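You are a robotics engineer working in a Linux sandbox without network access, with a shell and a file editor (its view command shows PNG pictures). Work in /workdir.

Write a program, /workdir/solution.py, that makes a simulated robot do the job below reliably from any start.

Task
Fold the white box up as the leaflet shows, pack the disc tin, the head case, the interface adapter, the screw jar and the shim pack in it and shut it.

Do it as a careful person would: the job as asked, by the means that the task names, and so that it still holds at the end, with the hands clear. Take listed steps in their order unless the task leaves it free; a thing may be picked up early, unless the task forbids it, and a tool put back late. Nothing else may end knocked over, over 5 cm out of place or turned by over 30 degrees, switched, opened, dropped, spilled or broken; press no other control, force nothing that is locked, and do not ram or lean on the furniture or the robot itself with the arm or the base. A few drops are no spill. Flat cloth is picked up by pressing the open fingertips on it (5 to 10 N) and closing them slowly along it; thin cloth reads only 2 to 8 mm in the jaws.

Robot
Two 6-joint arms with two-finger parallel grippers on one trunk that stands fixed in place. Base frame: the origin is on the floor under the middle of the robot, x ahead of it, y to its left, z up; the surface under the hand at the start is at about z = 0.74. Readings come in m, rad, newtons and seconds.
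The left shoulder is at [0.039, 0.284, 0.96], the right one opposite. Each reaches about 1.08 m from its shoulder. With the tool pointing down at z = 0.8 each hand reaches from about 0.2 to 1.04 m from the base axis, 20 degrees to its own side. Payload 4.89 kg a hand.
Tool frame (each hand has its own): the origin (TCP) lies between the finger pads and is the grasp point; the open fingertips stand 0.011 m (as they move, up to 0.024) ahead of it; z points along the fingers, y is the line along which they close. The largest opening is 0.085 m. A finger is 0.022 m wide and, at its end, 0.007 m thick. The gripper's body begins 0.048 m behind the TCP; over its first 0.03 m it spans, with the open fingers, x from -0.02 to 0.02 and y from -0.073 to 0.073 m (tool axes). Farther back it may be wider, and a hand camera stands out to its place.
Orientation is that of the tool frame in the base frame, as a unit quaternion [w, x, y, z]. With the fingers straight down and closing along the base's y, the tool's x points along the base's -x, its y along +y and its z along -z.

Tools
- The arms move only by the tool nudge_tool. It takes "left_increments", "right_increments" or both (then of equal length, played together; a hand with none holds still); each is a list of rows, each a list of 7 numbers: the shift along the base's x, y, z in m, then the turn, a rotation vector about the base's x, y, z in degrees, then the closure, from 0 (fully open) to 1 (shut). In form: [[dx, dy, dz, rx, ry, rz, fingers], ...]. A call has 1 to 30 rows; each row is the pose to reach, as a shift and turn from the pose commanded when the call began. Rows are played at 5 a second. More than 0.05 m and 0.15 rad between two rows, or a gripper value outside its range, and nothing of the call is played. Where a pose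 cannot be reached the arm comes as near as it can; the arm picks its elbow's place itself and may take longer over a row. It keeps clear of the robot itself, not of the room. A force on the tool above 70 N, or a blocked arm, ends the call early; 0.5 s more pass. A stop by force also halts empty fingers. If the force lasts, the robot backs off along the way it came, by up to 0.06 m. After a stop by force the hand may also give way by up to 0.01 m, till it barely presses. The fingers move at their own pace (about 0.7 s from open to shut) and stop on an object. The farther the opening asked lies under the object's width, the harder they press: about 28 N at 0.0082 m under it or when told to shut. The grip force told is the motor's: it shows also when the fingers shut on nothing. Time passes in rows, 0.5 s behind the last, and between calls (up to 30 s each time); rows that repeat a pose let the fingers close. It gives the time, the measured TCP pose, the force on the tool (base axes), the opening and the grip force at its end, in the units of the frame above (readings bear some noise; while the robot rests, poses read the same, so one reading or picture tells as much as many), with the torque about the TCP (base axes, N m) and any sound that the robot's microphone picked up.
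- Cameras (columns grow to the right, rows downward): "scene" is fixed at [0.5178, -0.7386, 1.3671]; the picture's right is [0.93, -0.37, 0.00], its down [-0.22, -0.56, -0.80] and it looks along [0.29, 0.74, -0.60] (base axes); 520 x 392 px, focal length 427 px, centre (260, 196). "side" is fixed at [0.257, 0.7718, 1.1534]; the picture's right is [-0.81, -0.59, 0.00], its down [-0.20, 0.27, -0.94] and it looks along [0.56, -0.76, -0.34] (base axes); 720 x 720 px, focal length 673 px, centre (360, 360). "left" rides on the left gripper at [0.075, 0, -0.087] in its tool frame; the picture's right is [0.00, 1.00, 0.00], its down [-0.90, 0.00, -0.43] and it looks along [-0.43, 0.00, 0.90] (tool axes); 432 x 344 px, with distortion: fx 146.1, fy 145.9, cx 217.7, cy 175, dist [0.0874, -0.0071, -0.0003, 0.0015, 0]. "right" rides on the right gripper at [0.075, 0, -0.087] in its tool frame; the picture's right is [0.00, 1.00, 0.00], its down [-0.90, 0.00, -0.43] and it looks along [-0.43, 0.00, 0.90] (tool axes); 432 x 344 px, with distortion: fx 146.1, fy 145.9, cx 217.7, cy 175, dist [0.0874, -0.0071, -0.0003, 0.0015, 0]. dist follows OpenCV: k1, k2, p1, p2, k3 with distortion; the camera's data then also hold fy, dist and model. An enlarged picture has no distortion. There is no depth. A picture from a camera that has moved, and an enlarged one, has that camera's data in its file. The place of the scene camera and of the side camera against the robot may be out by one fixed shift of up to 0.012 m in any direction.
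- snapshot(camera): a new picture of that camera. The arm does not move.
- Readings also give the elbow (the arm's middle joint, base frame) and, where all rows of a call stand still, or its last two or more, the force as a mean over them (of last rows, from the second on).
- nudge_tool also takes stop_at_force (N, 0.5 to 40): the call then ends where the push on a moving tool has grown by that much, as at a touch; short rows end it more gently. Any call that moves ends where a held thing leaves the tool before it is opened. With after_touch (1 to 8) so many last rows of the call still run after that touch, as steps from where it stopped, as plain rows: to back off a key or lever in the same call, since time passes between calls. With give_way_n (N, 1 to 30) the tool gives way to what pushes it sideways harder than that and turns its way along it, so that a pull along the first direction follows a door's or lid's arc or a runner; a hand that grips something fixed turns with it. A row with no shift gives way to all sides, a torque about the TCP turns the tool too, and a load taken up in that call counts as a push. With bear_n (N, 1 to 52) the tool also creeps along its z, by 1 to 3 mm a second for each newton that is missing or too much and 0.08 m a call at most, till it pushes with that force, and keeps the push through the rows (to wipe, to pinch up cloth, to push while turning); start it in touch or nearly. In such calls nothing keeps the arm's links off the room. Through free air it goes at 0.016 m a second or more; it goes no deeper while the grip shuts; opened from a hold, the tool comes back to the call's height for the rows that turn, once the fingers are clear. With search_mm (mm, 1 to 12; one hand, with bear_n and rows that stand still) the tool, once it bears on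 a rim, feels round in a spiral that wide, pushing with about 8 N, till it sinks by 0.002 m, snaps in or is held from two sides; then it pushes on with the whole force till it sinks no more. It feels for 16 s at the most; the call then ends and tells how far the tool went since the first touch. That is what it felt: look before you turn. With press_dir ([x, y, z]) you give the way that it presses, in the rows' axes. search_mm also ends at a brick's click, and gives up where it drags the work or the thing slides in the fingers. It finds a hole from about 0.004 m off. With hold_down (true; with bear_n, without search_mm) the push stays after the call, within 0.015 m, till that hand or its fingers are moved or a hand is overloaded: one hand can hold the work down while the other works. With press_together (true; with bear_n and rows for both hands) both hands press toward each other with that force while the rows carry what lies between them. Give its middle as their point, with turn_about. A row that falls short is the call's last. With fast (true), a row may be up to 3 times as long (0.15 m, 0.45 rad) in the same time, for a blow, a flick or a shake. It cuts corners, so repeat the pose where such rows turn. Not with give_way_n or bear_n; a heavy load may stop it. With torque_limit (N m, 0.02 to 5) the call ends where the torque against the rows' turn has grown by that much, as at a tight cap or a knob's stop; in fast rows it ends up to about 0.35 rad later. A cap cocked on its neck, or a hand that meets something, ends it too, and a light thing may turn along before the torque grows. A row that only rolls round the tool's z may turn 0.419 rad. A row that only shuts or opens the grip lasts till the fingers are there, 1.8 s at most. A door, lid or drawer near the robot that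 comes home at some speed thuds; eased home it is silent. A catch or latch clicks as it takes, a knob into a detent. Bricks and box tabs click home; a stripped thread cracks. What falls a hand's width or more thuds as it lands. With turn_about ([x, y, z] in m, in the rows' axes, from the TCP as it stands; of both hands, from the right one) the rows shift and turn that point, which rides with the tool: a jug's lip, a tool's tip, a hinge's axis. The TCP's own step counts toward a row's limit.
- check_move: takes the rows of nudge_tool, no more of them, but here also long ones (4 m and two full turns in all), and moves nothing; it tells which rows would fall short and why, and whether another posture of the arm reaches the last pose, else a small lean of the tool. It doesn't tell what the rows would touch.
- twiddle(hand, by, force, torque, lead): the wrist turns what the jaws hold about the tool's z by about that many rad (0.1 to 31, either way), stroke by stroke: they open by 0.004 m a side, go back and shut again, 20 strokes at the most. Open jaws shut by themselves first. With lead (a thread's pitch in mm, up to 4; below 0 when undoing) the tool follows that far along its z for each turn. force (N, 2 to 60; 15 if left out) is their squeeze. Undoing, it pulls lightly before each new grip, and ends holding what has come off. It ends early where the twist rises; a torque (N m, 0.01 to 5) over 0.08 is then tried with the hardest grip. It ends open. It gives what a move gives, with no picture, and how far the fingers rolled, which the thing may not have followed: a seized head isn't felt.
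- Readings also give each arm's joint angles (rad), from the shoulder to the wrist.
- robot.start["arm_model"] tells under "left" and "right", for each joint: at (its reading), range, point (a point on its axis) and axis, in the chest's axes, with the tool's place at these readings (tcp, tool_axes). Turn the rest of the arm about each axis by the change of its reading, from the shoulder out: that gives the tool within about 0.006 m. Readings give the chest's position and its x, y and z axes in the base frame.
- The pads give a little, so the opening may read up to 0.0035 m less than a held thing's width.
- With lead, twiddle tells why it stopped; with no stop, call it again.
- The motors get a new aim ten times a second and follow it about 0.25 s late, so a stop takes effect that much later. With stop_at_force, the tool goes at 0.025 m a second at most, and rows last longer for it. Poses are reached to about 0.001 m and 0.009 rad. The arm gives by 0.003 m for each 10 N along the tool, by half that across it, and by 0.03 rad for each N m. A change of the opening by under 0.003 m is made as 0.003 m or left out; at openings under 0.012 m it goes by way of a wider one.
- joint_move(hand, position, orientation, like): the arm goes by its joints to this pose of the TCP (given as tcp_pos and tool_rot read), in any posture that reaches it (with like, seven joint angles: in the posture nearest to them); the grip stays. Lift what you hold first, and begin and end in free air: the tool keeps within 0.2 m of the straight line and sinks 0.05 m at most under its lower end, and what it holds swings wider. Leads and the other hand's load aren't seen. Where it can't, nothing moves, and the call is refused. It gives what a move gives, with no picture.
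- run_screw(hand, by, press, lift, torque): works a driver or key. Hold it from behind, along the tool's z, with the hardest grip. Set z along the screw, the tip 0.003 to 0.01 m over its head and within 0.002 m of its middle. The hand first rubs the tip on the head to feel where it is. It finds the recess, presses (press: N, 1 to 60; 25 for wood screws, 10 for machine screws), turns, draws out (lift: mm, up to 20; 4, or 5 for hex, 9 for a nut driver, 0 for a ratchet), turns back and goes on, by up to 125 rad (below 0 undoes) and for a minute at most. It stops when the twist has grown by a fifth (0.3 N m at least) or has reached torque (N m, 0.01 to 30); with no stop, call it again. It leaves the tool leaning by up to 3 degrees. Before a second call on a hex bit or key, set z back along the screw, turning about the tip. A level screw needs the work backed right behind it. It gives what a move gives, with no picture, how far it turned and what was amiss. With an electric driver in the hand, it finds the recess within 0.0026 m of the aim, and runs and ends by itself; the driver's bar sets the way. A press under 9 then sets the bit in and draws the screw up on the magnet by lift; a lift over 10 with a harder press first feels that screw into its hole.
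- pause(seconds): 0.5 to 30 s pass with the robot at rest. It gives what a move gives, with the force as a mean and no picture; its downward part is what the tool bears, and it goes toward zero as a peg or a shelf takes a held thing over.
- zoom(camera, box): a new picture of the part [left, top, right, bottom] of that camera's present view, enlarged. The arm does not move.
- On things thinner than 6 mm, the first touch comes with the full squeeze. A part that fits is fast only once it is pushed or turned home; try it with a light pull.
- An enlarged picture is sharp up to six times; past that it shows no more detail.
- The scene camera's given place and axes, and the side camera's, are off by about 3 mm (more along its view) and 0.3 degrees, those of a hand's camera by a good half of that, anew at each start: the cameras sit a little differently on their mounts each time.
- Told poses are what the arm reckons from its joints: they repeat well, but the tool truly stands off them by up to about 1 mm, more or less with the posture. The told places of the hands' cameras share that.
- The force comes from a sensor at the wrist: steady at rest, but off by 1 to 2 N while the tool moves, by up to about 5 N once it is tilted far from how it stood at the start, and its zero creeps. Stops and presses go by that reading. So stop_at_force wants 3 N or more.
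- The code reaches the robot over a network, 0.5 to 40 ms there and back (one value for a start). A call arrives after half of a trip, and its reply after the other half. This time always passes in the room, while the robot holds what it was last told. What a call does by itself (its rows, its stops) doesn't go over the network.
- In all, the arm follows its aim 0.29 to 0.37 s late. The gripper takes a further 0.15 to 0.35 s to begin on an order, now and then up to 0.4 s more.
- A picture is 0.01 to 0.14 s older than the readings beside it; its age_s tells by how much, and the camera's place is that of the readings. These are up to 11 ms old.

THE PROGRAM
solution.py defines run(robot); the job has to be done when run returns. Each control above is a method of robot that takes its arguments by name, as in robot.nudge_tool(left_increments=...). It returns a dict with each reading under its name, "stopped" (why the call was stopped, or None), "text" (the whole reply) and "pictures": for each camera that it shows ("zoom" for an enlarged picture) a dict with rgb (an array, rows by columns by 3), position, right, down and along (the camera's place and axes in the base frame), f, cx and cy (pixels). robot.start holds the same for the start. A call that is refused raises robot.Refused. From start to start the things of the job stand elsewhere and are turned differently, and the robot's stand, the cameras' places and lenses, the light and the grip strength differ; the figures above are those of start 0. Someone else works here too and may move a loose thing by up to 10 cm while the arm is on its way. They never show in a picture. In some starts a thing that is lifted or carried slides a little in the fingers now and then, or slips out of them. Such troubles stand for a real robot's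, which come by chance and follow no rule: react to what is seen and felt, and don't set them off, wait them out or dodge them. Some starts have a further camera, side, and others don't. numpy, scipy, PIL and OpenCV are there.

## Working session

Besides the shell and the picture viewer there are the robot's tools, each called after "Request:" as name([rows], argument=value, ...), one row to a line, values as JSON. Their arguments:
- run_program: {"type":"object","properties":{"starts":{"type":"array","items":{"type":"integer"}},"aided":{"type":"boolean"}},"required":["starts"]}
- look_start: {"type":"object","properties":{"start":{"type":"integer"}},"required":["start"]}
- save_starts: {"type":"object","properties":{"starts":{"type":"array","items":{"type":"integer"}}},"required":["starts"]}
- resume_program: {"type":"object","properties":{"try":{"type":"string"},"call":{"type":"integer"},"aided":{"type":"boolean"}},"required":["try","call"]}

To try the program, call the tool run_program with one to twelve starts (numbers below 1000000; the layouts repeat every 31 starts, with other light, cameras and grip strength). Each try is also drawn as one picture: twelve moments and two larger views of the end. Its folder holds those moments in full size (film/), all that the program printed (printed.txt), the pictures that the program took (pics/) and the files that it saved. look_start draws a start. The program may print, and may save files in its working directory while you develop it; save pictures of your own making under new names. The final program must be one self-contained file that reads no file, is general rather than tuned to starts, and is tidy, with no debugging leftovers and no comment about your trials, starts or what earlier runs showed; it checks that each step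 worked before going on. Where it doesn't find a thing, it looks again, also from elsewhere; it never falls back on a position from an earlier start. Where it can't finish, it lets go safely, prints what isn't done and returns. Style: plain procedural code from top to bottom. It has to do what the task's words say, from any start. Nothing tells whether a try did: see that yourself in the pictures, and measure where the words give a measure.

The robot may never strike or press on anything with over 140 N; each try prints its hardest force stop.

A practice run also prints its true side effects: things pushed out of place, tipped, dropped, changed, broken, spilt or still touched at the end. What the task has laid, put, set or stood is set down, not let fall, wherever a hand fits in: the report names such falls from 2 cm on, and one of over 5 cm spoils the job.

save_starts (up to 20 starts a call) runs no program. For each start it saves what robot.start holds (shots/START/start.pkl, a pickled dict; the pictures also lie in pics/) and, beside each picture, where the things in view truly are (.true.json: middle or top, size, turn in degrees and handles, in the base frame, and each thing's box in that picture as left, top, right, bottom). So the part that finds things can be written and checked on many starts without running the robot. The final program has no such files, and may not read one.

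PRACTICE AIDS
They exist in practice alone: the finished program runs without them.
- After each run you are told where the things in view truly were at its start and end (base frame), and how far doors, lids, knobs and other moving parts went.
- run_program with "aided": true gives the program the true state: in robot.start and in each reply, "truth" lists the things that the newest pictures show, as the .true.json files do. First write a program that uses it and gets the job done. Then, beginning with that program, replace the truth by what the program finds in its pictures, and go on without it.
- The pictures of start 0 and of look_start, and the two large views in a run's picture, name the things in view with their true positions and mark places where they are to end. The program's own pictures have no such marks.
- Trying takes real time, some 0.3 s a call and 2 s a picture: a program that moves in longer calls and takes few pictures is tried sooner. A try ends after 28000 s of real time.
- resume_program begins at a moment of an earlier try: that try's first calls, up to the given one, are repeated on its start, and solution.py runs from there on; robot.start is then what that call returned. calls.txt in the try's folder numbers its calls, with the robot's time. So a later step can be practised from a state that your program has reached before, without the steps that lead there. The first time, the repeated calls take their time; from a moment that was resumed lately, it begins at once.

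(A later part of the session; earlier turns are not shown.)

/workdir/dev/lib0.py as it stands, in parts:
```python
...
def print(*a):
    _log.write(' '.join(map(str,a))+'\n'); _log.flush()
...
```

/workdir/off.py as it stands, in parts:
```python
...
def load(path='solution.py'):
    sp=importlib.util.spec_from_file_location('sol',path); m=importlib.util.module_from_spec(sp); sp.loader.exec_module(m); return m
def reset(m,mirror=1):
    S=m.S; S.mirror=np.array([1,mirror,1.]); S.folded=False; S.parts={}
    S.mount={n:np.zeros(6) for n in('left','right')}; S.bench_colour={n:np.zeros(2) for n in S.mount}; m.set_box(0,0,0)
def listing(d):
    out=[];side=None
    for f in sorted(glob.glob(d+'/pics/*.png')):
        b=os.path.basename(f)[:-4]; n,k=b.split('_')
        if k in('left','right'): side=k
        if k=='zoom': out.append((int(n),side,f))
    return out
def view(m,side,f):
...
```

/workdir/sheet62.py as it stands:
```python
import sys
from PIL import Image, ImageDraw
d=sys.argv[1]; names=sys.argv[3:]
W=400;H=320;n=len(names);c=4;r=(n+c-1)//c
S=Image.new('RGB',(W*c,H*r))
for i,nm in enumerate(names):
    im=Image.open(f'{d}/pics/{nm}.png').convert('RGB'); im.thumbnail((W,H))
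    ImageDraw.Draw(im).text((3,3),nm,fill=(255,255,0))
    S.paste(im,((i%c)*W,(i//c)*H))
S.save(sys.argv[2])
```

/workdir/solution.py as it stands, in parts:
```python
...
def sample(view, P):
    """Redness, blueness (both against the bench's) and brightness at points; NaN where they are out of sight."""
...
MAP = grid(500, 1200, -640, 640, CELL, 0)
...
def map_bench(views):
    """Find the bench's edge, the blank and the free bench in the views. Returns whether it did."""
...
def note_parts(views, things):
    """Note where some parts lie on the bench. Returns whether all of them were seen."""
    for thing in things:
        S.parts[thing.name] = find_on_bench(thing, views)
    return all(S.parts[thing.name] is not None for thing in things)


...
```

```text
truly, at the start (base frame, m): white box middle [0.798, 0.004, 0.741], turned -13.0 degrees; disc tin middle [0.863, 0.392, 0.748], turned -70.0 degrees; white box inside top [0.799, 0.006, 0.743], turned -13.0 degrees; head case middle [0.676, 0.203, 0.749], turned -146.0 degrees; interface adapter middle [0.808, -0.273, 0.748], turned 32.0 degrees; screw jar middle [0.74, -0.213, 0.75], turned -174.0 degrees; shim pack middle [0.86, -0.347, 0.748], turned -61.0 degrees; white box left back ear middle [0.712, 0.126, 0.741], turned to 0.0 degrees (shut 90.0, open 0.0); white box left side middle [0.69, 0.028, 0.741], turned to 0.0 degrees (shut 90.0, open 0.0); white box left lid wing middle [0.744, 0.22, 0.741], turned to 0.0 degrees (shut 90.0, open 0.0); white box left front ear middle [0.668, -0.072, 0.741], turned to -0.0 degrees (shut 90.0, open 0.0); white box back wall middle [0.82, 0.102, 0.741], turned to -0.0 degrees (shut 90.0, open 0.0)
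truly, at the end (base frame, m): white box middle [0.75, -0.013, 0.741], turned -2.0 degrees; disc tin middle [0.715, -0.033, 0.751], turned 20.0 degrees; white box inside top [0.75, -0.011, 0.743], turned -2.0 degrees; head case middle [0.789, -0.045, 0.752], turned -3.0 degrees; interface adapter middle [0.801, 0.01, 0.751], turned 87.0 degrees; screw jar middle [0.706, 0.014, 0.753], turned -107.0 degrees; shim pack middle [0.754, 0.011, 0.751], turned 89.0 degrees; white box left front ear middle [0.69, -0.084, 0.765], turned to 89.6 degrees (shut 90.0, open 0.0); white box wall top middle [0.747, -0.086, 0.79], turned to 90.1 degrees (shut 90.0, open 0.0); white box front wall middle [0.747, -0.089, 0.766], turned to 89.4 degrees (shut 90.0, open 0.0); white box left back ear middle [0.694, 0.06, 0.765], turned to 96.1 degrees (shut 90.0, open 0.0); white box inner wall middle [0.747, -0.082, 0.766], turned to 89.0 degrees (shut 90.0, open 0.0); white box lid flap middle [0.748, -0.076, 0.763], turned to 96.4 degrees (shut 90.0, open 0.0)
truly, parts that move: white box left back ear turns from 90 (shut) to 0 (open) degrees: 0 at the start, -5.3 to 164.4 on the way, 96.1 at the end; white box left side turns from 90 (shut) to 0 (open) degrees: 0 at the start, 0 to 137.1 on the way, 90.1 at the end; white box left lid wing turns from 90 (shut) to 0 (open) degrees: 0 at the start, -7.3 to 96 on the way, 87.8 at the end; white box left front ear turns from 90 (shut) to 0 (open) degrees: -0 at the start, -5.3 to 148.4 on the way, 89.6 at the end; white box back wall turns from 90 (shut) to 0 (open) degrees: -0 at the start, -0.9 to 90.7 on the way, 90.7 at the end; white box inner wall turns from 90 (shut) to 0 (open) degrees: 0 at the start, 0 to 109.1 on the way,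 89 at the end; white box lid turns from 90 (shut) to 0 (open) degrees: 0 at the start, -1.3 to 92 on the way, 92 at the end; white box wall top turns from 90 (shut) to 0 (open) degrees: -0 at the start, -0 to 123.9 on the way, 90.1 at the end

start 10866: the program ran to its end; ended at 754 s after 439 calls; force stops 0; side effects: none; picture: runs/065_start10866/film.png
truly, at the start (base frame, m): white box middle [0.82, 0.006, 0.741], turned 10.0 degrees; disc tin middle [0.719, 0.375, 0.748], turned 39.0 degrees; white box inside top [0.82, 0.008, 0.743], turned 10.0 degrees; head case middle [0.834, 0.415, 0.749], turned -157.0 degrees; interface adapter middle [0.982, -0.255, 0.748], turned -51.0 degrees; screw jar middle [0.878, -0.317, 0.75], turned -51.0 degrees; shim pack middle [0.731, -0.227, 0.748], turned 157.0 degrees; white box left lid wing middle [0.687, 0.186, 0.741], turned to 0.0 degrees (shut 90.0, open 0.0); white box left front ear middle [0.729, -0.113, 0.741], turned to -0.0 degrees (shut 90.0, open 0.0); white box left back ear middle [0.694, 0.086, 0.741], turned to 0.0 degrees (shut 90.0, open 0.0); white box lid flap middle [0.771, 0.289, 0.741], turned to 0.0 degrees (shut 90.0, open 0.0); white box lid middle [0.787, 0.2, 0.741], turned to 0.0 degrees (shut 90.0, open 0.0); white box inner wall middle [0.847, -0.147, 0.741], turned to 0.0 degrees (shut 90.0, open 0.0); white box wall top middle [0.842, -0.12, 0.741], turned to -0.0 degrees (shut 90.0, open 0.0); white box back wall middle [0.803, 0.106, 0.741], turned to -0.0 degrees (shut 90.0, open 0.0); white box front wall middle [0.837, -0.093, 0.741], turned to -0.0 degrees (shut 90.0, open 0.0)
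truly, at the end (base frame, m): white box middle [0.748, -0.005, 0.741], turned -1.0 degrees; disc tin middle [0.715, -0.028, 0.751], turned 131.0 degrees; white box inside top [0.748, -0.004, 0.743], turned -1.0 degrees; head case middle [0.786, -0.036, 0.752], turned -3.0 degrees; interface adapter middle [0.798, 0.022, 0.751], turned 89.0 degrees; screw jar middle [0.702, 0.023, 0.753], turned 32.0 degrees; shim pack middle [0.75, 0.02, 0.751], turned -90.0 degrees; white box left front ear middle [0.69, -0.078, 0.766], turned to 89.6 degrees (shut 90.0, open 0.0); white box wall top middle [0.747, -0.079, 0.79], turned to 89.7 degrees (shut 90.0, open 0.0); white box left back ear middle [0.69, 0.066, 0.765], turned to 96.0 degrees (shut 90.0, open 0.0); white box front wall middle [0.747, -0.082, 0.766], turned to 89.4 degrees (shut 90.0, open 0.0); white box inner wall middle [0.747, -0.075, 0.766], turned to 89.4 degrees (shut 90.0, open 0.0); white box back wall middle [0.75, 0.071, 0.766], turned to 90.7 degrees (shut 90.0, open 0.0); white box lid flap middle [0.747, -0.069, 0.763], turned to 96.3 degrees (shut 90.0, open 0.0)
truly, parts that move: white box left lid wing turns from 90 (shut) to 0 (open) degrees: 0 at the start, -6.9 to 94.1 on the way, 87.8 at the end; white box left front ear turns from 90 (shut) to 0 (open) degrees: -0 at the start, -6 to 149.3 on the way, 89.6 at the end; white box left back ear turns from 90 (shut) to 0 (open) degrees: 0 at the start, -5.9 to 164.3 on the way, 96 at the end; white box lid flap turns from 90 (shut) to 0 (open) degrees: 0 at the start, -0.1 to 162.8 on the way, 96.3 at the end; white box lid turns from 90 (shut) to 0 (open) degrees: 0 at the start, -1.4 to 92.1 on the way, 92 at the end; white box inner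 wall turns from 90 (shut) to 0 (open) degrees: 0 at the start, -0.6 to 108.9 on the way, 89.4 at the end; white box wall top turns from 90 (shut) to 0 (open) degrees: -0 at the start, -0 to 126 on the way, 89.7 at the end; white box back wall turns from 90 (shut) to 0 (open) degrees: -0 at the start, -0.9 to 90.7 on the way, 90.7 at the end

start 10870: the program ran to its end; ended at 786 s after 456 calls; force stops 0; side effects: none; picture: runs/065_start10870/film.png
truly, at the start (base frame, m): white box middle [0.759, 0.078, 0.741], turned 23.0 degrees; disc tin middle [0.89, 0.359, 0.748], turned 118.0 degrees; white box inside top [0.758, 0.079, 0.743], turned 23.0 degrees; head case middle [0.805, 0.461, 0.749], turned 161.0 degrees; interface adapter middle [0.694, -0.16, 0.748], turned -63.0 degrees; screw jar middle [0.914, -0.22, 0.75], turned 142.0 degrees; shim pack middle [0.931, -0.07, 0.748], turned -177.0 degrees; white box left lid wing middle [0.588, 0.221, 0.741], turned to 0.0 degrees (shut 90.0, open 0.0); white box lid flap middle [0.646, 0.342, 0.741], turned to 0.0 degrees (shut 90.0, open 0.0); white box lid middle [0.682, 0.258, 0.741], turned to -0.0 degrees (shut 90.0, open 0.0); white box left front ear middle [0.698, -0.06, 0.741], turned to -0.0 degrees (shut 90.0, open 0.0); white box left back ear middle [0.618, 0.126, 0.741], turned to 0.0 degrees (shut 90.0, open 0.0); white box left side middle [0.657, 0.034, 0.741], turned to 0.0 degrees (shut 90.0, open 0.0); white box back wall middle [0.719, 0.17, 0.741], turned to -0.0 degrees (shut 90.0, open 0.0); white box right lid wing middle [0.773, 0.3, 0.741], turned to 0.0 degrees (shut 90.0, open 0.0); white box front wall middle [0.799, -0.015, 0.741], turned to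 -0.0 degrees (shut 90.0, open 0.0)
truly, at the end (base frame, m): white box middle [0.706, -0.004, 0.741], turned 0.0 degrees; disc tin middle [0.673, -0.029, 0.751], turned -150.0 degrees; white box inside top [0.706, -0.002, 0.743], turned 0.0 degrees; head case middle [0.747, -0.037, 0.752], turned 178.0 degrees; interface adapter middle [0.757, 0.022, 0.751], turned 89.0 degrees; screw jar middle [0.663, 0.022, 0.753], turned -140.0 degrees; shim pack middle [0.71, 0.02, 0.751], turned -90.0 degrees; white box left front ear middle [0.648, -0.077, 0.766], turned to 89.6 degrees (shut 90.0, open 0.0); white box wall top middle [0.706, -0.078, 0.79], turned to 90.0 degrees (shut 90.0, open 0.0); white box left back ear middle [0.647, 0.067, 0.765], turned to 95.9 degrees (shut 90.0, open 0.0); white box front wall middle [0.706, -0.081, 0.766], turned to 89.4 degrees (shut 90.0, open 0.0); white box inner wall middle [0.706, -0.074, 0.766], turned to 89.1 degrees (shut 90.0, open 0.0); white box back wall middle [0.707, 0.072, 0.766], turned to 90.7 degrees (shut 90.0, open 0.0); white box lid flap middle [0.706, -0.068, 0.764], turned to 96.5 degrees (shut 90.0, open 0.0); white box right front ear middle [0.763, -0.078, 0.766], turned to 89.6 degrees (shut 90.0, open 0.0)
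truly, parts that move: white box left lid wing turns from 90 (shut) to 0 (open) degrees: 0 at the start, -7.6 to 94.6 on the way, 87.8 at the end; white box lid flap turns from 90 (shut) to 0 (open) degrees: 0 at the start, 0 to 163 on the way, 96.5 at the end; white box lid turns from 90 (shut) to 0 (open) degrees: -0 at the start, -1.3 to 91.7 on the way, 91.7 at the end; white box left front ear turns from 90 (shut) to 0 (open) degrees: -0 at the start, -5.9 to 148.1 on the way, 89.6 at the end; white box left back ear turns from 90 (shut) to 0 (open) degrees: 0 at the start, -5.9 to 164.1 on the way, 95.9 at the end; white box left side turns from 90 (shut) to 0 (open) degrees: 0 at the start, -0.1 to 137.4 on the way, 90 at the end; white box back wall turns from 90 (shut) to 0 (open) degrees: -0 at the start, -0.9 to 90.7 on the way, 90.7 at the end; white box right lid wing turns from 90 (shut) to 0 (open) degrees: 0 at the start, -1.3 to 92.3 on the way, 87.8 at the end

start 10873: the program ran to its end; ended at 779 s after 452 calls; force stops 0; side effects: none; picture: runs/065_start10873/film.png
truly, at the start (base frame, m): white box middle [0.803, -0.069, 0.741], turned 0.0 degrees; disc tin middle [0.756, 0.311, 0.748], turned 27.0 degrees; white box inside top [0.803, -0.068, 0.743], turned 0.0 degrees; head case middle [0.84, 0.305, 0.749], turned -173.0 degrees; interface adapter middle [0.757, -0.41, 0.748], turned 166.0 degrees; screw jar middle [0.874, -0.413, 0.75], turned 143.0 degrees; shim pack middle [0.643, -0.237, 0.748], turned 30.0 degrees; white box left lid wing middle [0.704, 0.13, 0.741], turned to 0.0 degrees (shut 90.0, open 0.0); white box left back ear middle [0.693, 0.031, 0.741], turned to 0.0 degrees (shut 90.0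, open 0.0); white box lid middle [0.804, 0.127, 0.741], turned to 0.0 degrees (shut 90.0, open 0.0); white box left side middle [0.693, -0.069, 0.741], turned to 0.0 degrees (shut 90.0, open 0.0); white box lid flap middle [0.804, 0.218, 0.741], turned to 0.0 degrees (shut 90.0, open 0.0); white box back wall middle [0.804, 0.031, 0.741], turned to -0.0 degrees (shut 90.0, open 0.0); white box left front ear middle [0.693, -0.172, 0.741], turned to -0.0 degrees (shut 90.0, open 0.0); white box right lid wing middle [0.904, 0.13, 0.741], turned to 0.0 degrees (shut 90.0, open 0.0); white box inner wall middle [0.803, -0.225, 0.741], turned to 0.0 degrees (shut 90.0, open 0.0)
truly, at the end (base frame, m): white box middle [0.701, -0.006, 0.741], turned -1.0 degrees; disc tin middle [0.668, -0.028, 0.751], turned 125.0 degrees; white box inside top [0.701, -0.004, 0.743], turned -1.0 degrees; head case middle [0.742, -0.038, 0.752], turned -3.0 degrees; interface adapter middle [0.752, 0.015, 0.751], turned -91.0 degrees; screw jar middle [0.656, 0.021, 0.753], turned -129.0 degrees; shim pack middle [0.703, 0.018, 0.751], turned 90.0 degrees; white box left front ear middle [0.643, -0.078, 0.765], turned to 89.6 degrees (shut 90.0, open 0.0); white box wall top middle [0.7, -0.079, 0.79], turned to 90.6 degrees (shut 90.0, open 0.0); white box left back ear middle [0.643, 0.066, 0.765], turned to 96.0 degrees (shut 90.0, open 0.0); white box front wall middle [0.7, -0.083, 0.766], turned to 89.4 degrees (shut 90.0, open 0.0); white box inner wall middle [0.7, -0.076, 0.766], turned to 88.6 degrees (shut 90.0, open 0.0); white box back wall middle [0.703, 0.07, 0.766], turned to 90.7 degrees (shut 90.0, open 0.0); white box lid flap middle [0.7, -0.07, 0.763], turned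 to 96.0 degrees (shut 90.0, open 0.0); white box right front ear middle [0.757, -0.08, 0.766], turned to 89.6 degrees (shut 90.0, open 0.0)
truly, parts that move: white box left lid wing turns from 90 (shut) to 0 (open) degrees: 0 at the start, -7.8 to 92.9 on the way, 87.8 at the end; white box left back ear turns from 90 (shut) to 0 (open) degrees: 0 at the start, -5.4 to 164.1 on the way, 96 at the end; white box lid turns from 90 (shut) to 0 (open) degrees: 0 at the start, -1.3 to 92 on the way, 92 at the end; white box left side turns from 90 (shut) to 0 (open) degrees: 0 at the start, -0.1 to 137.1 on the way, 90 at the end; white box lid flap turns from 90 (shut) to 0 (open) degrees: 0 at the start, -0.1 to 162.4 on the way, 96 at the end; white box back wall turns from 90 (shut) to 0 (open) degrees: -0 at the start, -0.7 to 90.7 on the way, 90.7 at the end; white box left front ear turns from 90 (shut) to 0 (open) degrees: -0 at the start, -5.4 to 147.3 on the way, 89.6 at the end; white box right lid wing turns from 90 (shut) to 0 (open) degrees: 0 at the start, -1.3 to 92.1 on the way, 87.8 at the end

start 10876: the program ran to its end; ended at 786 s after 453 calls; force stops 0; side effects: none; picture: runs/065_start10876/film.png
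truly, at the start (base frame, m): white box middle [0.816, -0.19, 0.741], turned 25.0 degrees; disc tin middle [0.958, 0.242, 0.748], turned -180.0 degrees; white box inside top [0.816, -0.188, 0.743], turned 25.0 degrees; head case middle [0.734, 0.215, 0.749], turned -101.0 degrees; interface adapter middle [0.801, -0.464, 0.748], turned 138.0 degrees; screw jar middle [1.024, -0.166, 0.75], turned -92.0 degrees; shim pack middle [0.906, -0.434, 0.748], turned 12.0 degrees; white box left front ear middle [0.76, -0.329, 0.741], turned to -0.0 degrees (shut 90.0, open 0.0); white box lid flap middle [0.694, 0.07, 0.741], turned to 0.0 degrees (shut 90.0, open 0.0); white box left side middle [0.716, -0.237, 0.741], turned to 0.0 degrees (shut 90.0, open 0.0); white box left lid wing middle [0.641, -0.052, 0.741], turned to 0.0 degrees (shut 90.0, open 0.0); white box wall top middle [0.871, -0.306, 0.741], turned to -0.0 degrees (shut 90.0, open 0.0); white box inner wall middle [0.882, -0.33, 0.741], turned to 0.0 degrees (shut 90.0, open 0.0); white box front wall middle [0.859, -0.281, 0.741], turned to -0.0 degrees (shut 90.0, open 0.0); white box lid middle [0.733, -0.012, 0.741], turned to -0.0 degrees (shut 90.0, open 0.0); white box left back ear middle [0.674, -0.146, 0.741], turned to 0.0 degrees (shut 90.0, open 0.0)
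truly, at the end (base frame, m): white box middle [0.748, 0.001, 0.741], turned -1.0 degrees; disc tin middle [0.715, -0.026, 0.751], turned -78.0 degrees; white box inside top [0.748, 0.002, 0.743], turned -1.0 degrees; head case middle [0.787, -0.032, 0.752], turned -2.0 degrees; interface adapter middle [0.797, 0.022, 0.751], turned -90.0 degrees; screw jar middle [0.703, 0.027, 0.753], turned -12.0 degrees; shim pack middle [0.75, 0.025, 0.751], turned 90.0 degrees; white box left back ear middle [0.689, 0.072, 0.766], turned to 96.1 degrees (shut 90.0, open 0.0); white box left front ear middle [0.689, -0.072, 0.766], turned to 89.6 degrees (shut 90.0, open 0.0); white box wall top middle [0.747, -0.073, 0.79], turned to 89.8 degrees (shut 90.0, open 0.0); white box back wall middle [0.749, 0.077, 0.766], turned to 90.7 degrees (shut 90.0, open 0.0); white box front wall middle [0.747, -0.076, 0.766], turned to 89.4 degrees (shut 90.0, open 0.0); white box inner wall middle [0.747, -0.069, 0.766], turned to 89.3 degrees (shut 90.0, open 0.0)
truly, parts that move: white box left front ear turns from 90 (shut) to 0 (open) degrees: -0 at the start, -4.3 to 146.8 on the way, 89.6 at the end; white box lid flap turns from 90 (shut) to 0 (open) degrees: 0 at the start, -0.1 to 164.3 on the way, 97.2 at the end; white box left side turns from 90 (shut) to 0 (open) degrees: 0 at the start, -0.1 to 136.6 on the way, 89.7 at the end; white box left lid wing turns from 90 (shut) to 0 (open) degrees: 0 at the start, -7.5 to 95 on the way, 87.8 at the end; white box wall top turns from 90 (shut) to 0 (open) degrees: -0 at the start, -0 to 127.5 on the way, 89.8 at the end; white box inner wall turns from 90 (shut) to 0 (open) degrees: 0 at the start, -0.2 to 107.8 on the way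, 89.3 at the end; white box front wall turns from 90 (shut) to 0 (open) degrees: -0 at the start, -0 to 90.3 on the way, 89.4 at the end; white box lid turns from 90 (shut) to 0 (open) degrees: -0 at the start, -1.4 to 91.5 on the way, 91.5 at the end

start 10880: the program ran to its end; ended at 739 s after 454 calls; force stops 0; side effects: none; picture: runs/065_start10880/film.png
truly, at the start (base frame, m): white box middle [0.764, -0.063, 0.741], turned 151.0 degrees; disc tin middle [0.806, 0.284, 0.748], turned -18.0 degrees; white box inside top [0.763, -0.064, 0.743], turned 151.0 degrees; head case middle [0.945, 0.385, 0.749], turned 106.0 degrees; interface adapter middle [0.692, -0.41, 0.748], turned 177.0 degrees; screw jar middle [0.764, -0.405, 0.75], turned 140.0 degrees; shim pack middle [0.875, -0.229, 0.748], turned -1.0 degrees; white box lid flap middle [0.624, -0.314, 0.741], turned to 0.0 degrees (shut 90.0, open 0.0); white box right front ear middle [0.717, 0.081, 0.741], turned to -0.0 degrees (shut 90.0, open 0.0); white box lid middle [0.668, -0.234, 0.741], turned to 0.0 degrees (shut 90.0, open 0.0); white box right side middle [0.667, -0.009, 0.741], turned to 0.0 degrees (shut 90.0, open 0.0); white box right lid wing middle [0.579, -0.188, 0.741], turned to 0.0 degrees (shut 90.0, open 0.0); white box left lid wing middle [0.754, -0.286, 0.741], turned to 0.0 degrees (shut 90.0, open 0.0); white box back wall middle [0.715, -0.151, 0.741], turned to -0.0 degrees (shut 90.0, open 0.0); white box right back ear middle [0.618, -0.097, 0.741], turned to 0.0 degrees (shut 90.0, open 0.0); white box left back ear middle [0.811, -0.204, 0.741], turned to 0.0 degrees (shut 90.0, open 0.0)
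truly, at the end (base frame, m): white box middle [0.702, 0.0, 0.741], turned -178.0 degrees; disc tin middle [0.667, 0.024, 0.751], turned -95.0 degrees; white box inside top [0.702, -0.001, 0.743], turned -178.0 degrees; head case middle [0.742, 0.035, 0.752], turned 4.0 degrees; interface adapter middle [0.753, -0.019, 0.751], turned 92.0 degrees; screw jar middle [0.659, -0.027, 0.753], turned 49.0 degrees; shim pack middle [0.706, -0.024, 0.751], turned -89.0 degrees; white box right front ear middle [0.643, 0.072, 0.765], turned to 89.6 degrees (shut 90.0, open 0.0); white box right back ear middle [0.645, -0.071, 0.765], turned to 97.0 degrees (shut 90.0, open 0.0); white box wall top middle [0.7, 0.074, 0.79], turned to 90.5 degrees (shut 90.0, open 0.0); white box front wall middle [0.7, 0.077, 0.766], turned to 89.4 degrees (shut 90.0, open 0.0); white box back wall middle [0.705, -0.076, 0.766], turned to 90.6 degrees (shut 90.0, open 0.0); white box inner wall middle [0.7, 0.07, 0.766], turned to 88.7 degrees (shut 90.0, open 0.0); white box lid flap middle [0.7, 0.064, 0.763], turned to 97.2 degrees (shut 90.0, open 0.0); white box left front ear middle [0.758, 0.075, 0.766], turned to 89.6 degrees (shut 90.0, open 0.0)
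truly, parts that move: white box lid flap turns from 90 (shut) to 0 (open) degrees: 0 at the start, 0 to 164.4 on the way, 97.2 at the end; white box right front ear turns from 90 (shut) to 0 (open) degrees: -0 at the start, -4.2 to 146.9 on the way, 89.6 at the end; white box lid turns from 90 (shut) to 0 (open) degrees: 0 at the start, -1.3 to 92.2 on the way, 92.2 at the end; white box right side turns from 90 (shut) to 0 (open) degrees: 0 at the start, 0 to 136.5 on the way, 90.2 at the end; white box right lid wing turns from 90 (shut) to 0 (open) degrees: 0 at the start, -8 to 92.6 on the way, 87.8 at the end; white box left lid wing turns from 90 (shut) to 0 (open) degrees: 0 at the start, -1.3 to 95.5 on the way, 87.8 at the end; white box back wall turns from 90 (shut) to 0 (open) degrees: -0 at the start, -1.1 to 90.6 on the way, 90.6 at the end; white box right back ear turns from 90 (shut) to 0 (open) degrees: 0 at the start, -4.1 to 166.4 on the way, 97 at the end

start 10850: the program ran to its end; ended at 758 s after 454 calls; force stops 0; side effects: none; picture: runs/065_start10850/film.png
truly, at the start (base frame, m): white box middle [0.765, 0.023, 0.741], turned -164.0 degrees; disc tin middle [0.812, 0.448, 0.748], turned -85.0 degrees; white box inside top [0.766, 0.022, 0.743], turned -164.0 degrees; head case middle [0.923, 0.224, 0.749], turned 177.0 degrees; interface adapter middle [0.912, -0.346, 0.748], turned 39.0 degrees; screw jar middle [0.638, -0.291, 0.75], turned -105.0 degrees; shim pack middle [0.779, -0.392, 0.748], turned 102.0 degrees; white box inner wall middle [0.722, 0.172, 0.741], turned to 0.0 degrees (shut 90.0, open 0.0); white box wall top middle [0.73, 0.147, 0.741], turned to -0.0 degrees (shut 90.0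, open 0.0); white box right front ear middle [0.631, 0.091, 0.741], turned to -0.0 degrees (shut 90.0, open 0.0); white box front wall middle [0.737, 0.12, 0.741], turned to -0.0 degrees (shut 90.0, open 0.0); white box right lid wing middle [0.725, -0.196, 0.741], turned to 0.0 degrees (shut 90.0, open 0.0); white box left front ear middle [0.843, 0.153, 0.741], turned to -0.0 degrees (shut 90.0, open 0.0); white box right back ear middle [0.687, -0.104, 0.741], turned to 0.0 degrees (shut 90.0, open 0.0); white box lid flap middle [0.846, -0.252, 0.741], turned to 0.0 degrees (shut 90.0, open 0.0); white box lid middle [0.82, -0.165, 0.741], turned to 0.0 degrees (shut 90.0, open 0.0)
truly, at the end (base frame, m): white box middle [0.698, 0.005, 0.741], turned 180.0 degrees; disc tin middle [0.664, 0.029, 0.751], turned -176.0 degrees; white box inside top [0.698, 0.004, 0.743], turned 180.0 degrees; head case middle [0.736, 0.04, 0.752], turned -179.0 degrees; interface adapter middle [0.747, -0.021, 0.751], turned -90.0 degrees; screw jar middle [0.652, -0.021, 0.753], turned 149.0 degrees; shim pack middle [0.699, -0.02, 0.751], turned 90.0 degrees; white box right front ear middle [0.64, 0.079, 0.766], turned to 89.6 degrees (shut 90.0, open 0.0); white box wall top middle [0.698, 0.079, 0.79], turned to 90.2 degrees (shut 90.0, open 0.0); white box right back ear middle [0.638, -0.065, 0.766], turned to 96.1 degrees (shut 90.0, open 0.0); white box front wall middle [0.698, 0.082, 0.766], turned to 89.4 degrees (shut 90.0, open 0.0); white box inner wall middle [0.698, 0.075, 0.766], turned to 89.0 degrees (shut 90.0, open 0.0); white box back wall middle [0.698, -0.071, 0.766], turned to 90.7 degrees (shut 90.0, open 0.0); white box lid flap middle [0.698,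 0.069, 0.764], turned to 96.5 degrees (shut 90.0, open 0.0); white box left front ear middle [0.755, 0.079, 0.766], turned to 89.6 degrees (shut 90.0, open 0.0)
truly, parts that move: white box inner wall turns from 90 (shut) to 0 (open) degrees: 0 at the start, 0 to 109 on the way, 89 at the end; white box wall top turns from 90 (shut) to 0 (open) degrees: -0 at the start, -0 to 126.6 on the way, 90.2 at the end; white box right front ear turns from 90 (shut) to 0 (open) degrees: -0 at the start, -4.1 to 147.7 on the way, 89.6 at the end; white box front wall turns from 90 (shut) to 0 (open) degrees: -0 at the start, -0 to 89.9 on the way, 89.4 at the end; white box right lid wing turns from 90 (shut) to 0 (open) degrees: 0 at the start, -7.6 to 95.4 on the way, 87.8 at the end; white box left front ear turns from 90 (shut) to 0 (open) degrees: -0 at the start, -5.2 to 146.6 on the way, 89.6 at the end; white box right back ear turns from 90 (shut) to 0 (open) degrees: 0 at the start, -4.1 to 164.6 on the way, 96.1 at the end; white box lid flap turns from 90 (shut) to 0 (open) degrees: 0 at the start, 0 to 163.2 on the way, 96.5 at the end

start 10852: the program ran to its end; ended at 56 s after 74 calls; force stops 0; side effects: none; picture: runs/065_start10852/film.png
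truly, at the start (base frame, m): white box middle [0.814, -0.032, 0.741], turned 11.0 degrees; disc tin middle [0.944, 0.458, 0.748], turned -34.0 degrees; white box inside top [0.814, -0.03, 0.743], turned 11.0 degrees; head case middle [0.847, 0.373, 0.749], turned -40.0 degrees; interface adapter middle [0.727, -0.248, 0.748], turned -129.0 degrees; screw jar middle [0.638, -0.214, 0.75], turned 103.0 degrees; shim pack middle [0.687, -0.37, 0.748], turned 154.0 degrees; white box left front ear middle [0.726, -0.154, 0.741], turned to -0.0 degrees (shut 90.0, open 0.0); white box inner wall middle [0.844, -0.184, 0.741], turned to 0.0 degrees (shut 90.0, open 0.0); white box wall top middle [0.839, -0.157, 0.741], turned to -0.0 degrees (shut 90.0, open 0.0); white box front wall middle [0.834, -0.131, 0.741], turned to -0.0 degrees (shut 90.0, open 0.0); white box left side middle [0.705, -0.053, 0.741], turned to 0.0 degrees (shut 90.0, open 0.0); white box right front ear middle [0.942, -0.11, 0.741], turned to -0.0 degrees (shut 90.0, open 0.0)
truly, at the end (base frame, m): white box middle [0.814, -0.032, 0.741], turned 11.0 degrees; disc tin middle [0.944, 0.458, 0.748], turned -34.0 degrees; white box inside top [0.814, -0.03, 0.743], turned 11.0 degrees; head case middle [0.847, 0.373, 0.749], turned -40.0 degrees; interface adapter middle [0.727, -0.248, 0.748], turned -129.0 degrees; screw jar middle [0.638, -0.214, 0.75], turned 103.0 degrees; shim pack middle [0.687, -0.37, 0.748], turned 154.0 degrees; white box lid flap middle [0.758, 0.25, 0.741], turned to 0.0 degrees (shut 90.0, open 0.0); white box left lid wing middle [0.676, 0.144, 0.741], turned to 0.0 degrees (shut 90.0, open 0.0); white box left front ear middle [0.726, -0.154, 0.741],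 turned to -0.0 degrees (shut 90.0, open 0.0); white box lid middle [0.775, 0.161, 0.741], turned to 0.0 degrees (shut 90.0, open 0.0); white box inner wall middle [0.844, -0.184, 0.741], turned to 0.0 degrees (shut 90.0, open 0.0)
truly, parts that move: white box left front ear turns from 90 (shut) to 0 (open) degrees: -0 at the start, -0 to -0 on the way, -0 at the end; white box inner wall turns from 90 (shut) to 0 (open) degrees: 0 at the start, 0 to 0 on the way, 0 at the end; white box wall top turns from 90 (shut) to 0 (open) degrees: -0 at the start, -0 to -0 on the way, -0 at the end; white box front wall turns from 90 (shut) to 0 (open) degrees: -0 at the start, -0 to -0 on the way, -0 at the end; white box left side turns from 90 (shut) to 0 (open) degrees: 0 at the start, 0 to 0 on the way, 0 at the end; white box right front ear turns from 90 (shut) to 0 (open) degrees: -0 at the start, -0 to -0 on the way, -0 at the end; white box lid flap turns from 90 (shut) to 0 (open) degrees: 0 at the start, 0 to 0 on the way, 0 at the end; white box lid turns from 90 (shut) to 0 (open) degrees: 0 at the start, 0 to 0 on the way, 0 at the end
Stopped: the blank and the five parts were not all found. Not done: fold the box, pack the disc tin, pack the head case, pack the interface adapter, pack the screw jar, pack the shim pack, shut the box.

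start 10854: the program ran to its end; ended at 596 s after 342 calls; force stops 0; side effects: none; picture: runs/065_start10854/film.png
truly, at the start (base frame, m): white box middle [0.804, 0.019, 0.741], turned 10.0 degrees; disc tin middle [0.755, 0.422, 0.748], turned 50.0 degrees; white box inside top [0.803, 0.021, 0.743], turned 10.0 degrees; head case middle [0.619, 0.041, 0.749], turned 84.0 degrees; interface adapter middle [1.079, -0.212, 0.748], turned 35.0 degrees; screw jar middle [0.626, -0.118, 0.75], turned -96.0 degrees; shim pack middle [0.697, -0.254, 0.748], turned -159.0 degrees; white box left lid wing middle [0.669, 0.197, 0.741], turned to 0.0 degrees (shut 90.0, open 0.0); white box left back ear middle [0.677, 0.098, 0.741], turned to 0.0 degrees (shut 90.0, open 0.0); white box left front ear middle [0.713, -0.101, 0.741], turned to -0.0 degrees (shut 90.0, open 0.0); white box lid flap middle [0.752, 0.302, 0.741], turned to 0.0 degrees (shut 90.0, open 0.0); white box lid middle [0.768, 0.213, 0.741], turned to 0.0 degrees (shut 90.0, open 0.0); white box inner wall middle [0.832, -0.133, 0.741], turned to 0.0 degrees (shut 90.0, open 0.0); white box wall top middle [0.827, -0.107, 0.741], turned to -0.0 degrees (shut 90.0, open 0.0); white box front wall middle [0.822, -0.08, 0.741], turned to -0.0 degrees (shut 90.0, open 0.0); white box left side middle [0.695, 0.0, 0.741], turned to 0.0 degrees (shut 90.0, open 0.0)
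truly, at the end (base frame, m): white box middle [0.643, -0.006, 0.741], turned -2.0 degrees; disc tin middle [0.608, -0.031, 0.751], turned 138.0 degrees; white box inside top [0.643, -0.005, 0.743], turned -2.0 degrees; head case middle [0.682, -0.04, 0.752], turned 177.0 degrees; interface adapter middle [1.117, -0.172, 0.748], turned 37.0 degrees; screw jar middle [0.76, -0.34, 0.75], turned -123.0 degrees; shim pack middle [0.697, -0.254, 0.748], turned -159.0 degrees; white box left lid wing middle [0.55, 0.077, 0.85], turned to 40.4 degrees (shut 90.0, open 0.0); white box lid middle [0.646, 0.086, 0.849], turned to 50.0 degrees (shut 90.0, open 0.0); white box lid flap middle [0.645, 0.053, 0.913], turned to 97.9 degrees (shut 90.0, open 0.0); white box wall top middle [0.64, -0.08, 0.79], turned to 89.8 degrees (shut 90.0, open 0.0); white box left front ear middle [0.583, -0.078, 0.766], turned to 89.6 degrees (shut 90.0, open 0.0); white box front wall middle [0.64, -0.083, 0.766], turned to 89.4 degrees (shut 90.0, open 0.0); white box back wall middle [0.646, 0.085, 0.76], turned to 51.5 degrees (shut 90.0, open 0.0); white box right lid wing middle [0.742, 0.071, 0.85], turned to 38.4 degrees (shut 90.0, open 0.0); white box inner wall middle [0.641, -0.076, 0.766], turned to 89.3 degrees (shut 90.0, open 0.0)
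truly, parts that move: white box left lid wing turns from 90 (shut) to 0 (open) degrees: 0 at the start, -7.6 to 73.9 on the way, 40.4 at the end; white box left back ear turns from 90 (shut) to 0 (open) degrees: 0 at the start, -5 to 164.7 on the way, 95.4 at the end; white box left front ear turns from 90 (shut) to 0 (open) degrees: -0 at the start, -5 to 145.3 on the way, 89.6 at the end; white box lid flap turns from 90 (shut) to 0 (open) degrees: 0 at the start, 0 to 164.3 on the way, 97.9 at the end; white box lid turns from 90 (shut) to 0 (open) degrees: 0 at the start, -1.4 to 84.3 on the way, 50 at the end; white box inner wall turns from 90 (shut) to 0 (open) degrees: 0 at the start, 0 to 108.6 on the way, 89.3 at the end; white box wall top turns from 90 (shut) to 0 (open) degrees: -0 at the start, -0.1 to 122.5 on the way, 89.8 at the end; white box front wall turns from 90 (shut) to 0 (open) degrees: -0 at the start, -0 to 89.9 on the way, 89.4 at the end
Stopped: the interface adapter cannot be reached. Not done: pack the interface adapter, pack the screw jar, pack the shim pack, shut the box.
```

```bash
cd /workdir; ls runs/065_start10852/pics | grep png | head -22 | tr '\n' ' '; python3 sheet62.py runs/065_start10852 /tmp/s.png 003_right 004_zoom 005_zoom 007_left 008_zoom 009_zoom 013_right 014_zoom 015_zoom 017_left 018_zoom 019_zoom
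cat > t10852.py <<'E'
from off import *
import cv2
m=load(sys.argv[1] if len(sys.argv)>1 else 'solution.py'); reset(m); S=m.S
L=listing('runs/065_start10852')
for k in (8,16,24,32):
    vs=[view(m,s,f) for n,s,f in L[:k]]
    print(k,m.map_bench(vs),S.box,S.bench_colour,S.edge)
    print(m.note_parts(vs,m.PARTS),S.parts)
E
python3 t10852.py
```

```text
000_left.png 000_right.png 000_scene.png 000_side.png 003_right.png 004_zoom.png 006_zoom.png 008_left.png 009_zoom.png 010_zoom.png 013_right.png 014_zoom.png 015_zoom.png 018_left.png 019_zoom.png 020_zoom.png 023_right.png 024_zoom.png 025_zoom.png 028_left.png 029_zoom.png 030_zoom.png 8 True [815.57807854 -30.71247038  11.30769657] {'left': array([ 0.04024504, -0.15797983]), 'right': array([ 0.1556583 , -0.16127786])} [2.42420930e-03 5.81880929e+02]
False {'disc tin': array([945.51661817, 458.55479527,   0.        ]), 'head case': None, 'interface adapter': array([ 730.38140869, -244.98487854,   51.3401947 ]), 'screw jar': array([ 638.53985596, -212.41169739,   90.        ]), 'shim pack': array([ 688.52984619, -369.60006714,  153.43495178])}
16 True [816.27865643 -31.31787275  11.30797613] {'left': array([ 0.03453233, -0.15359315]), 'right': array([ 0.15784068, -0.16326635])} [-2.78971930e-03  5.81771387e+02]
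False {'disc tin': None, 'head case': None, 'interface adapter': array([ 730.95788574, -245.6988678 ,   51.3401947 ]), 'screw jar': array([ 639.12854004, -213.2354126 ,   90.        ]), 'shim pack': array([ 689.34674072, -369.6000061 ,  153.43495178])}
24 True [815.33314085 -30.47936079  11.25641851] {'left': array([ 0.05618629, -0.15659061]), 'right': array([ 0.15692909, -0.16204433])} [2.44280957e-03 5.81583946e+02]
False {'disc tin': array([945.22061845, 458.76463455,   0.        ]), 'head case': None, 'interface adapter': array([ 730.18243408, -244.7550354 ,   51.34010696]), 'screw jar': array([ 638.44006348, -212.71466064,   90.        ]), 'shim pack': array([ 688.42248535, -368.88122559,  154.65382385])}
32 True [815.16643865 -30.73459947  11.25643438] {'left': array([ 0.03955435, -0.15390478]), 'right': array([ 0.1580634 , -0.16340504])} [2.00970187e-03 5.81541674e+02]
False {'disc tin': array([944.62452578, 458.81267346,   0.        ]), 'head case': None, 'interface adapter': array([ 730.03515625, -245.02644348,   50.71063232]), 'screw jar': array([ 638.53515625, -212.91259766,   90.        ]), 'shim pack': array([ 688.38134766, -369.00006104,  153.43495178])}Traceback (most recent call last):
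  File "/workdir/sheet62.py", line 7, in <module>
    im=Image.open(f'{d}/pics/{nm}.png').convert('RGB'); im.thumbnail((W,H))
       ~~~~~~~~~~^^^^^^^^^^^^^^^^^^^^^^
    fp = builtins.open(filename, "rb")
FileNotFoundError: [Errno 2] No such file or directory: 'runs/065_start10852/pics/005_zoom.png'
```

View /tmp/s.png

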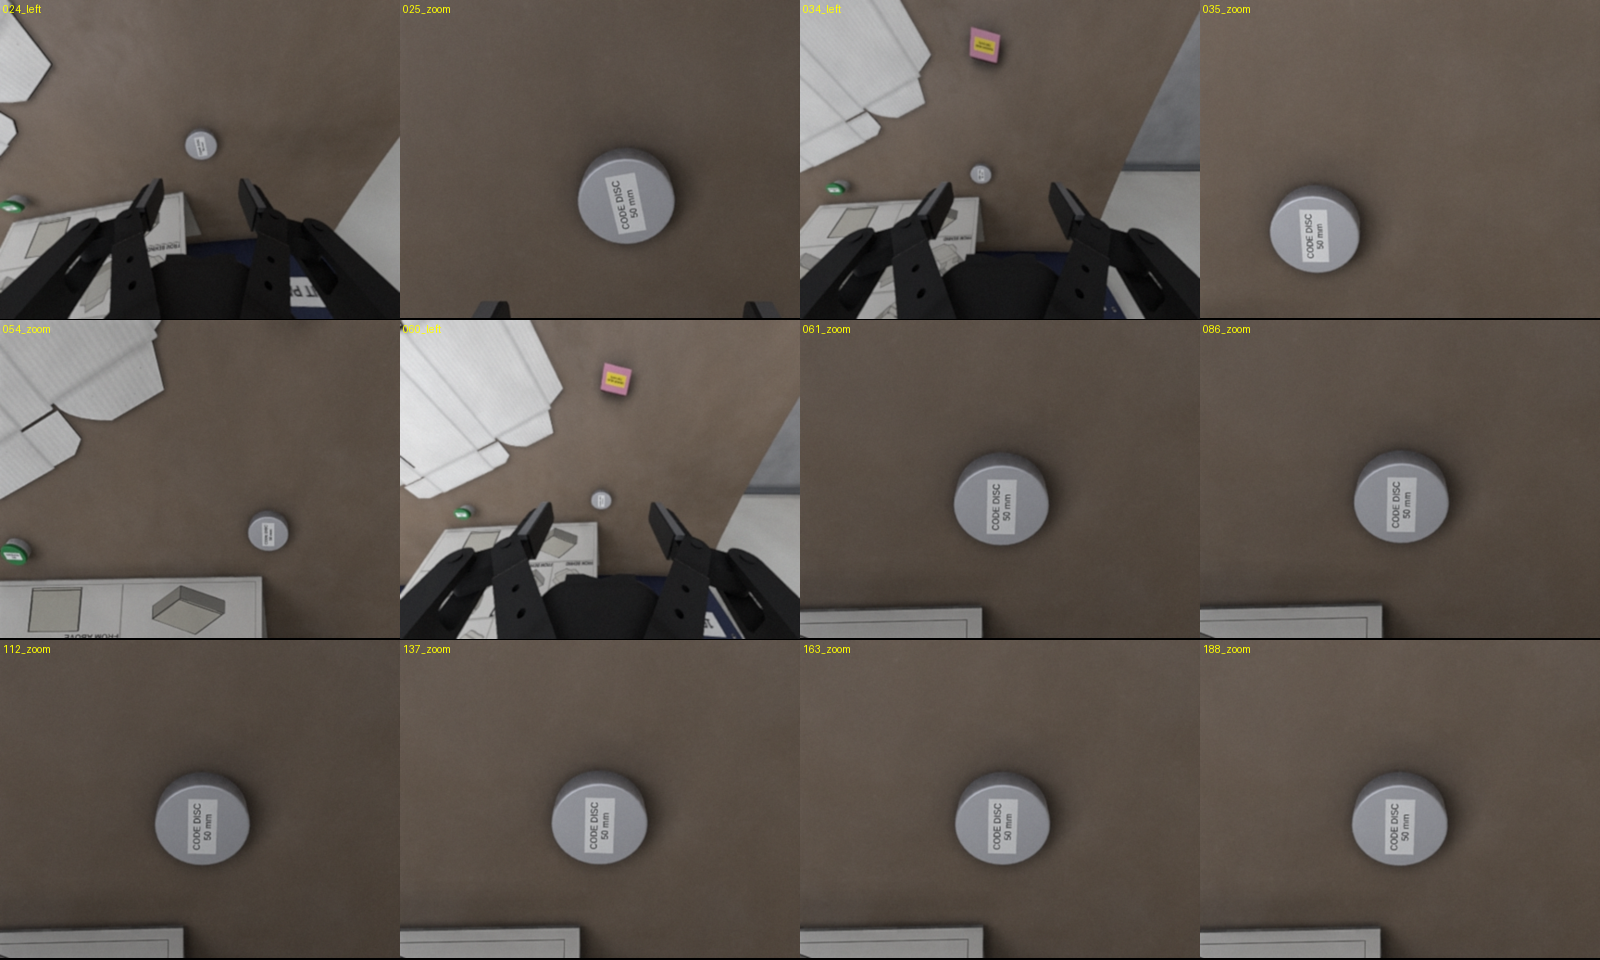

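```bash
cd /workdir && python3 sheet62.py runs/065_start10852 /tmp/s2.png 003_right 004_zoom 006_zoom 008_left 009_zoom 010_zoom 013_right 014_zoom 015_zoom 018_left 019_zoom 020_zoom
cat > t10852b.py <<'E'
from off import *
import cv2
m=load(sys.argv[1] if len(sys.argv)>1 else 'solution.py'); reset(m); S=m.S
L=listing('runs/065_start10852')
vs=[view(m,s,f) for n,s,f in L[:8]]
np.set_printoptions(precision=3,suppress=True)
for (n,s,f),v in zip(L,vs):
    c=m.sample(v,m.MAP[30:110,40:-40]).reshape(-1,3); c=c[np.isfinite(c[:,0])]
    if len(c):
        br=c[:,0]-c[:,1]; k=abs(br-np.percentile(br,75))<0.08
        print(n,s,len(c),k.mean().round(2),np.median(c[k],0),np.percentile(c[k],[10,90],0).ravel())
m.map_bench(vs)
for (n,s,f),v in zip(L,vs):
    P=np.array([[[847+15*np.cos(np.radians(50))*1,373+15*np.sin(np.radians(50)),18.],[780,373,0],[814,0,3],[944+17,458,17]]])
    print(n,s,m.sample(v,P).ravel())
E
python3 t10852b.py
```

```text
4 right 9815 0.42 [ 0.156 -0.16   0.161] [ 0.141 -0.168  0.135  0.162 -0.143  0.193]
6 right 4303 0.95 [ 0.149 -0.158  0.178] [ 0.135 -0.168  0.149  0.16  -0.141  0.208]
9 left 9601 0.29 [ 0.    -0.093  0.926] [-0.001 -0.144  0.883  0.014 -0.03   0.974]
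10 left 4291 0.54 [ 0.083 -0.161  0.783] [ 0.025 -0.167  0.649  0.129 -0.153  0.855]
14 right 4739 0.32 [ 0.158 -0.164  0.171] [ 0.153 -0.172  0.155  0.164 -0.157  0.195]
15 right 2799 1.0 [ 0.158 -0.164  0.2  ] [ 0.152 -0.174  0.177  0.165 -0.157  0.215]
19 left 4723 0.23 [ 0.055 -0.163  0.818] [ 0.027 -0.169  0.772  0.086 -0.153  0.851]
20 left 2830 0.6 [ 0.112 -0.163  0.75 ] [ 0.056 -0.17   0.631  0.13  -0.153  0.818]
4 right [   nan    nan    nan    nan    nan    nan -0.113  0.101  0.569    nan
    nan    nan]
6 right [nan nan nan nan nan nan nan nan nan nan nan nan]
9 left [-0.04   0.144  0.979 -0.008  0.002  0.858 -0.038  0.16   0.996    nan
    nan    nan]
10 left [-0.039  0.147  0.994  0.014  0.001  0.828    nan    nan    nan    nan
    nan    nan]
14 right [   nan    nan    nan    nan    nan    nan -0.116  0.104  0.666    nan
    nan    nan]
15 right [nan nan nan nan nan nan nan nan nan nan nan nan]
19 left [   nan    nan    nan    nan    nan    nan -0.04   0.158  1.       nan
    nan    nan]
20 left [-0.039  0.157  0.999 -0.009 -0.     0.86     nan    nan    nan -0.041
  0.157  1.   ]
```

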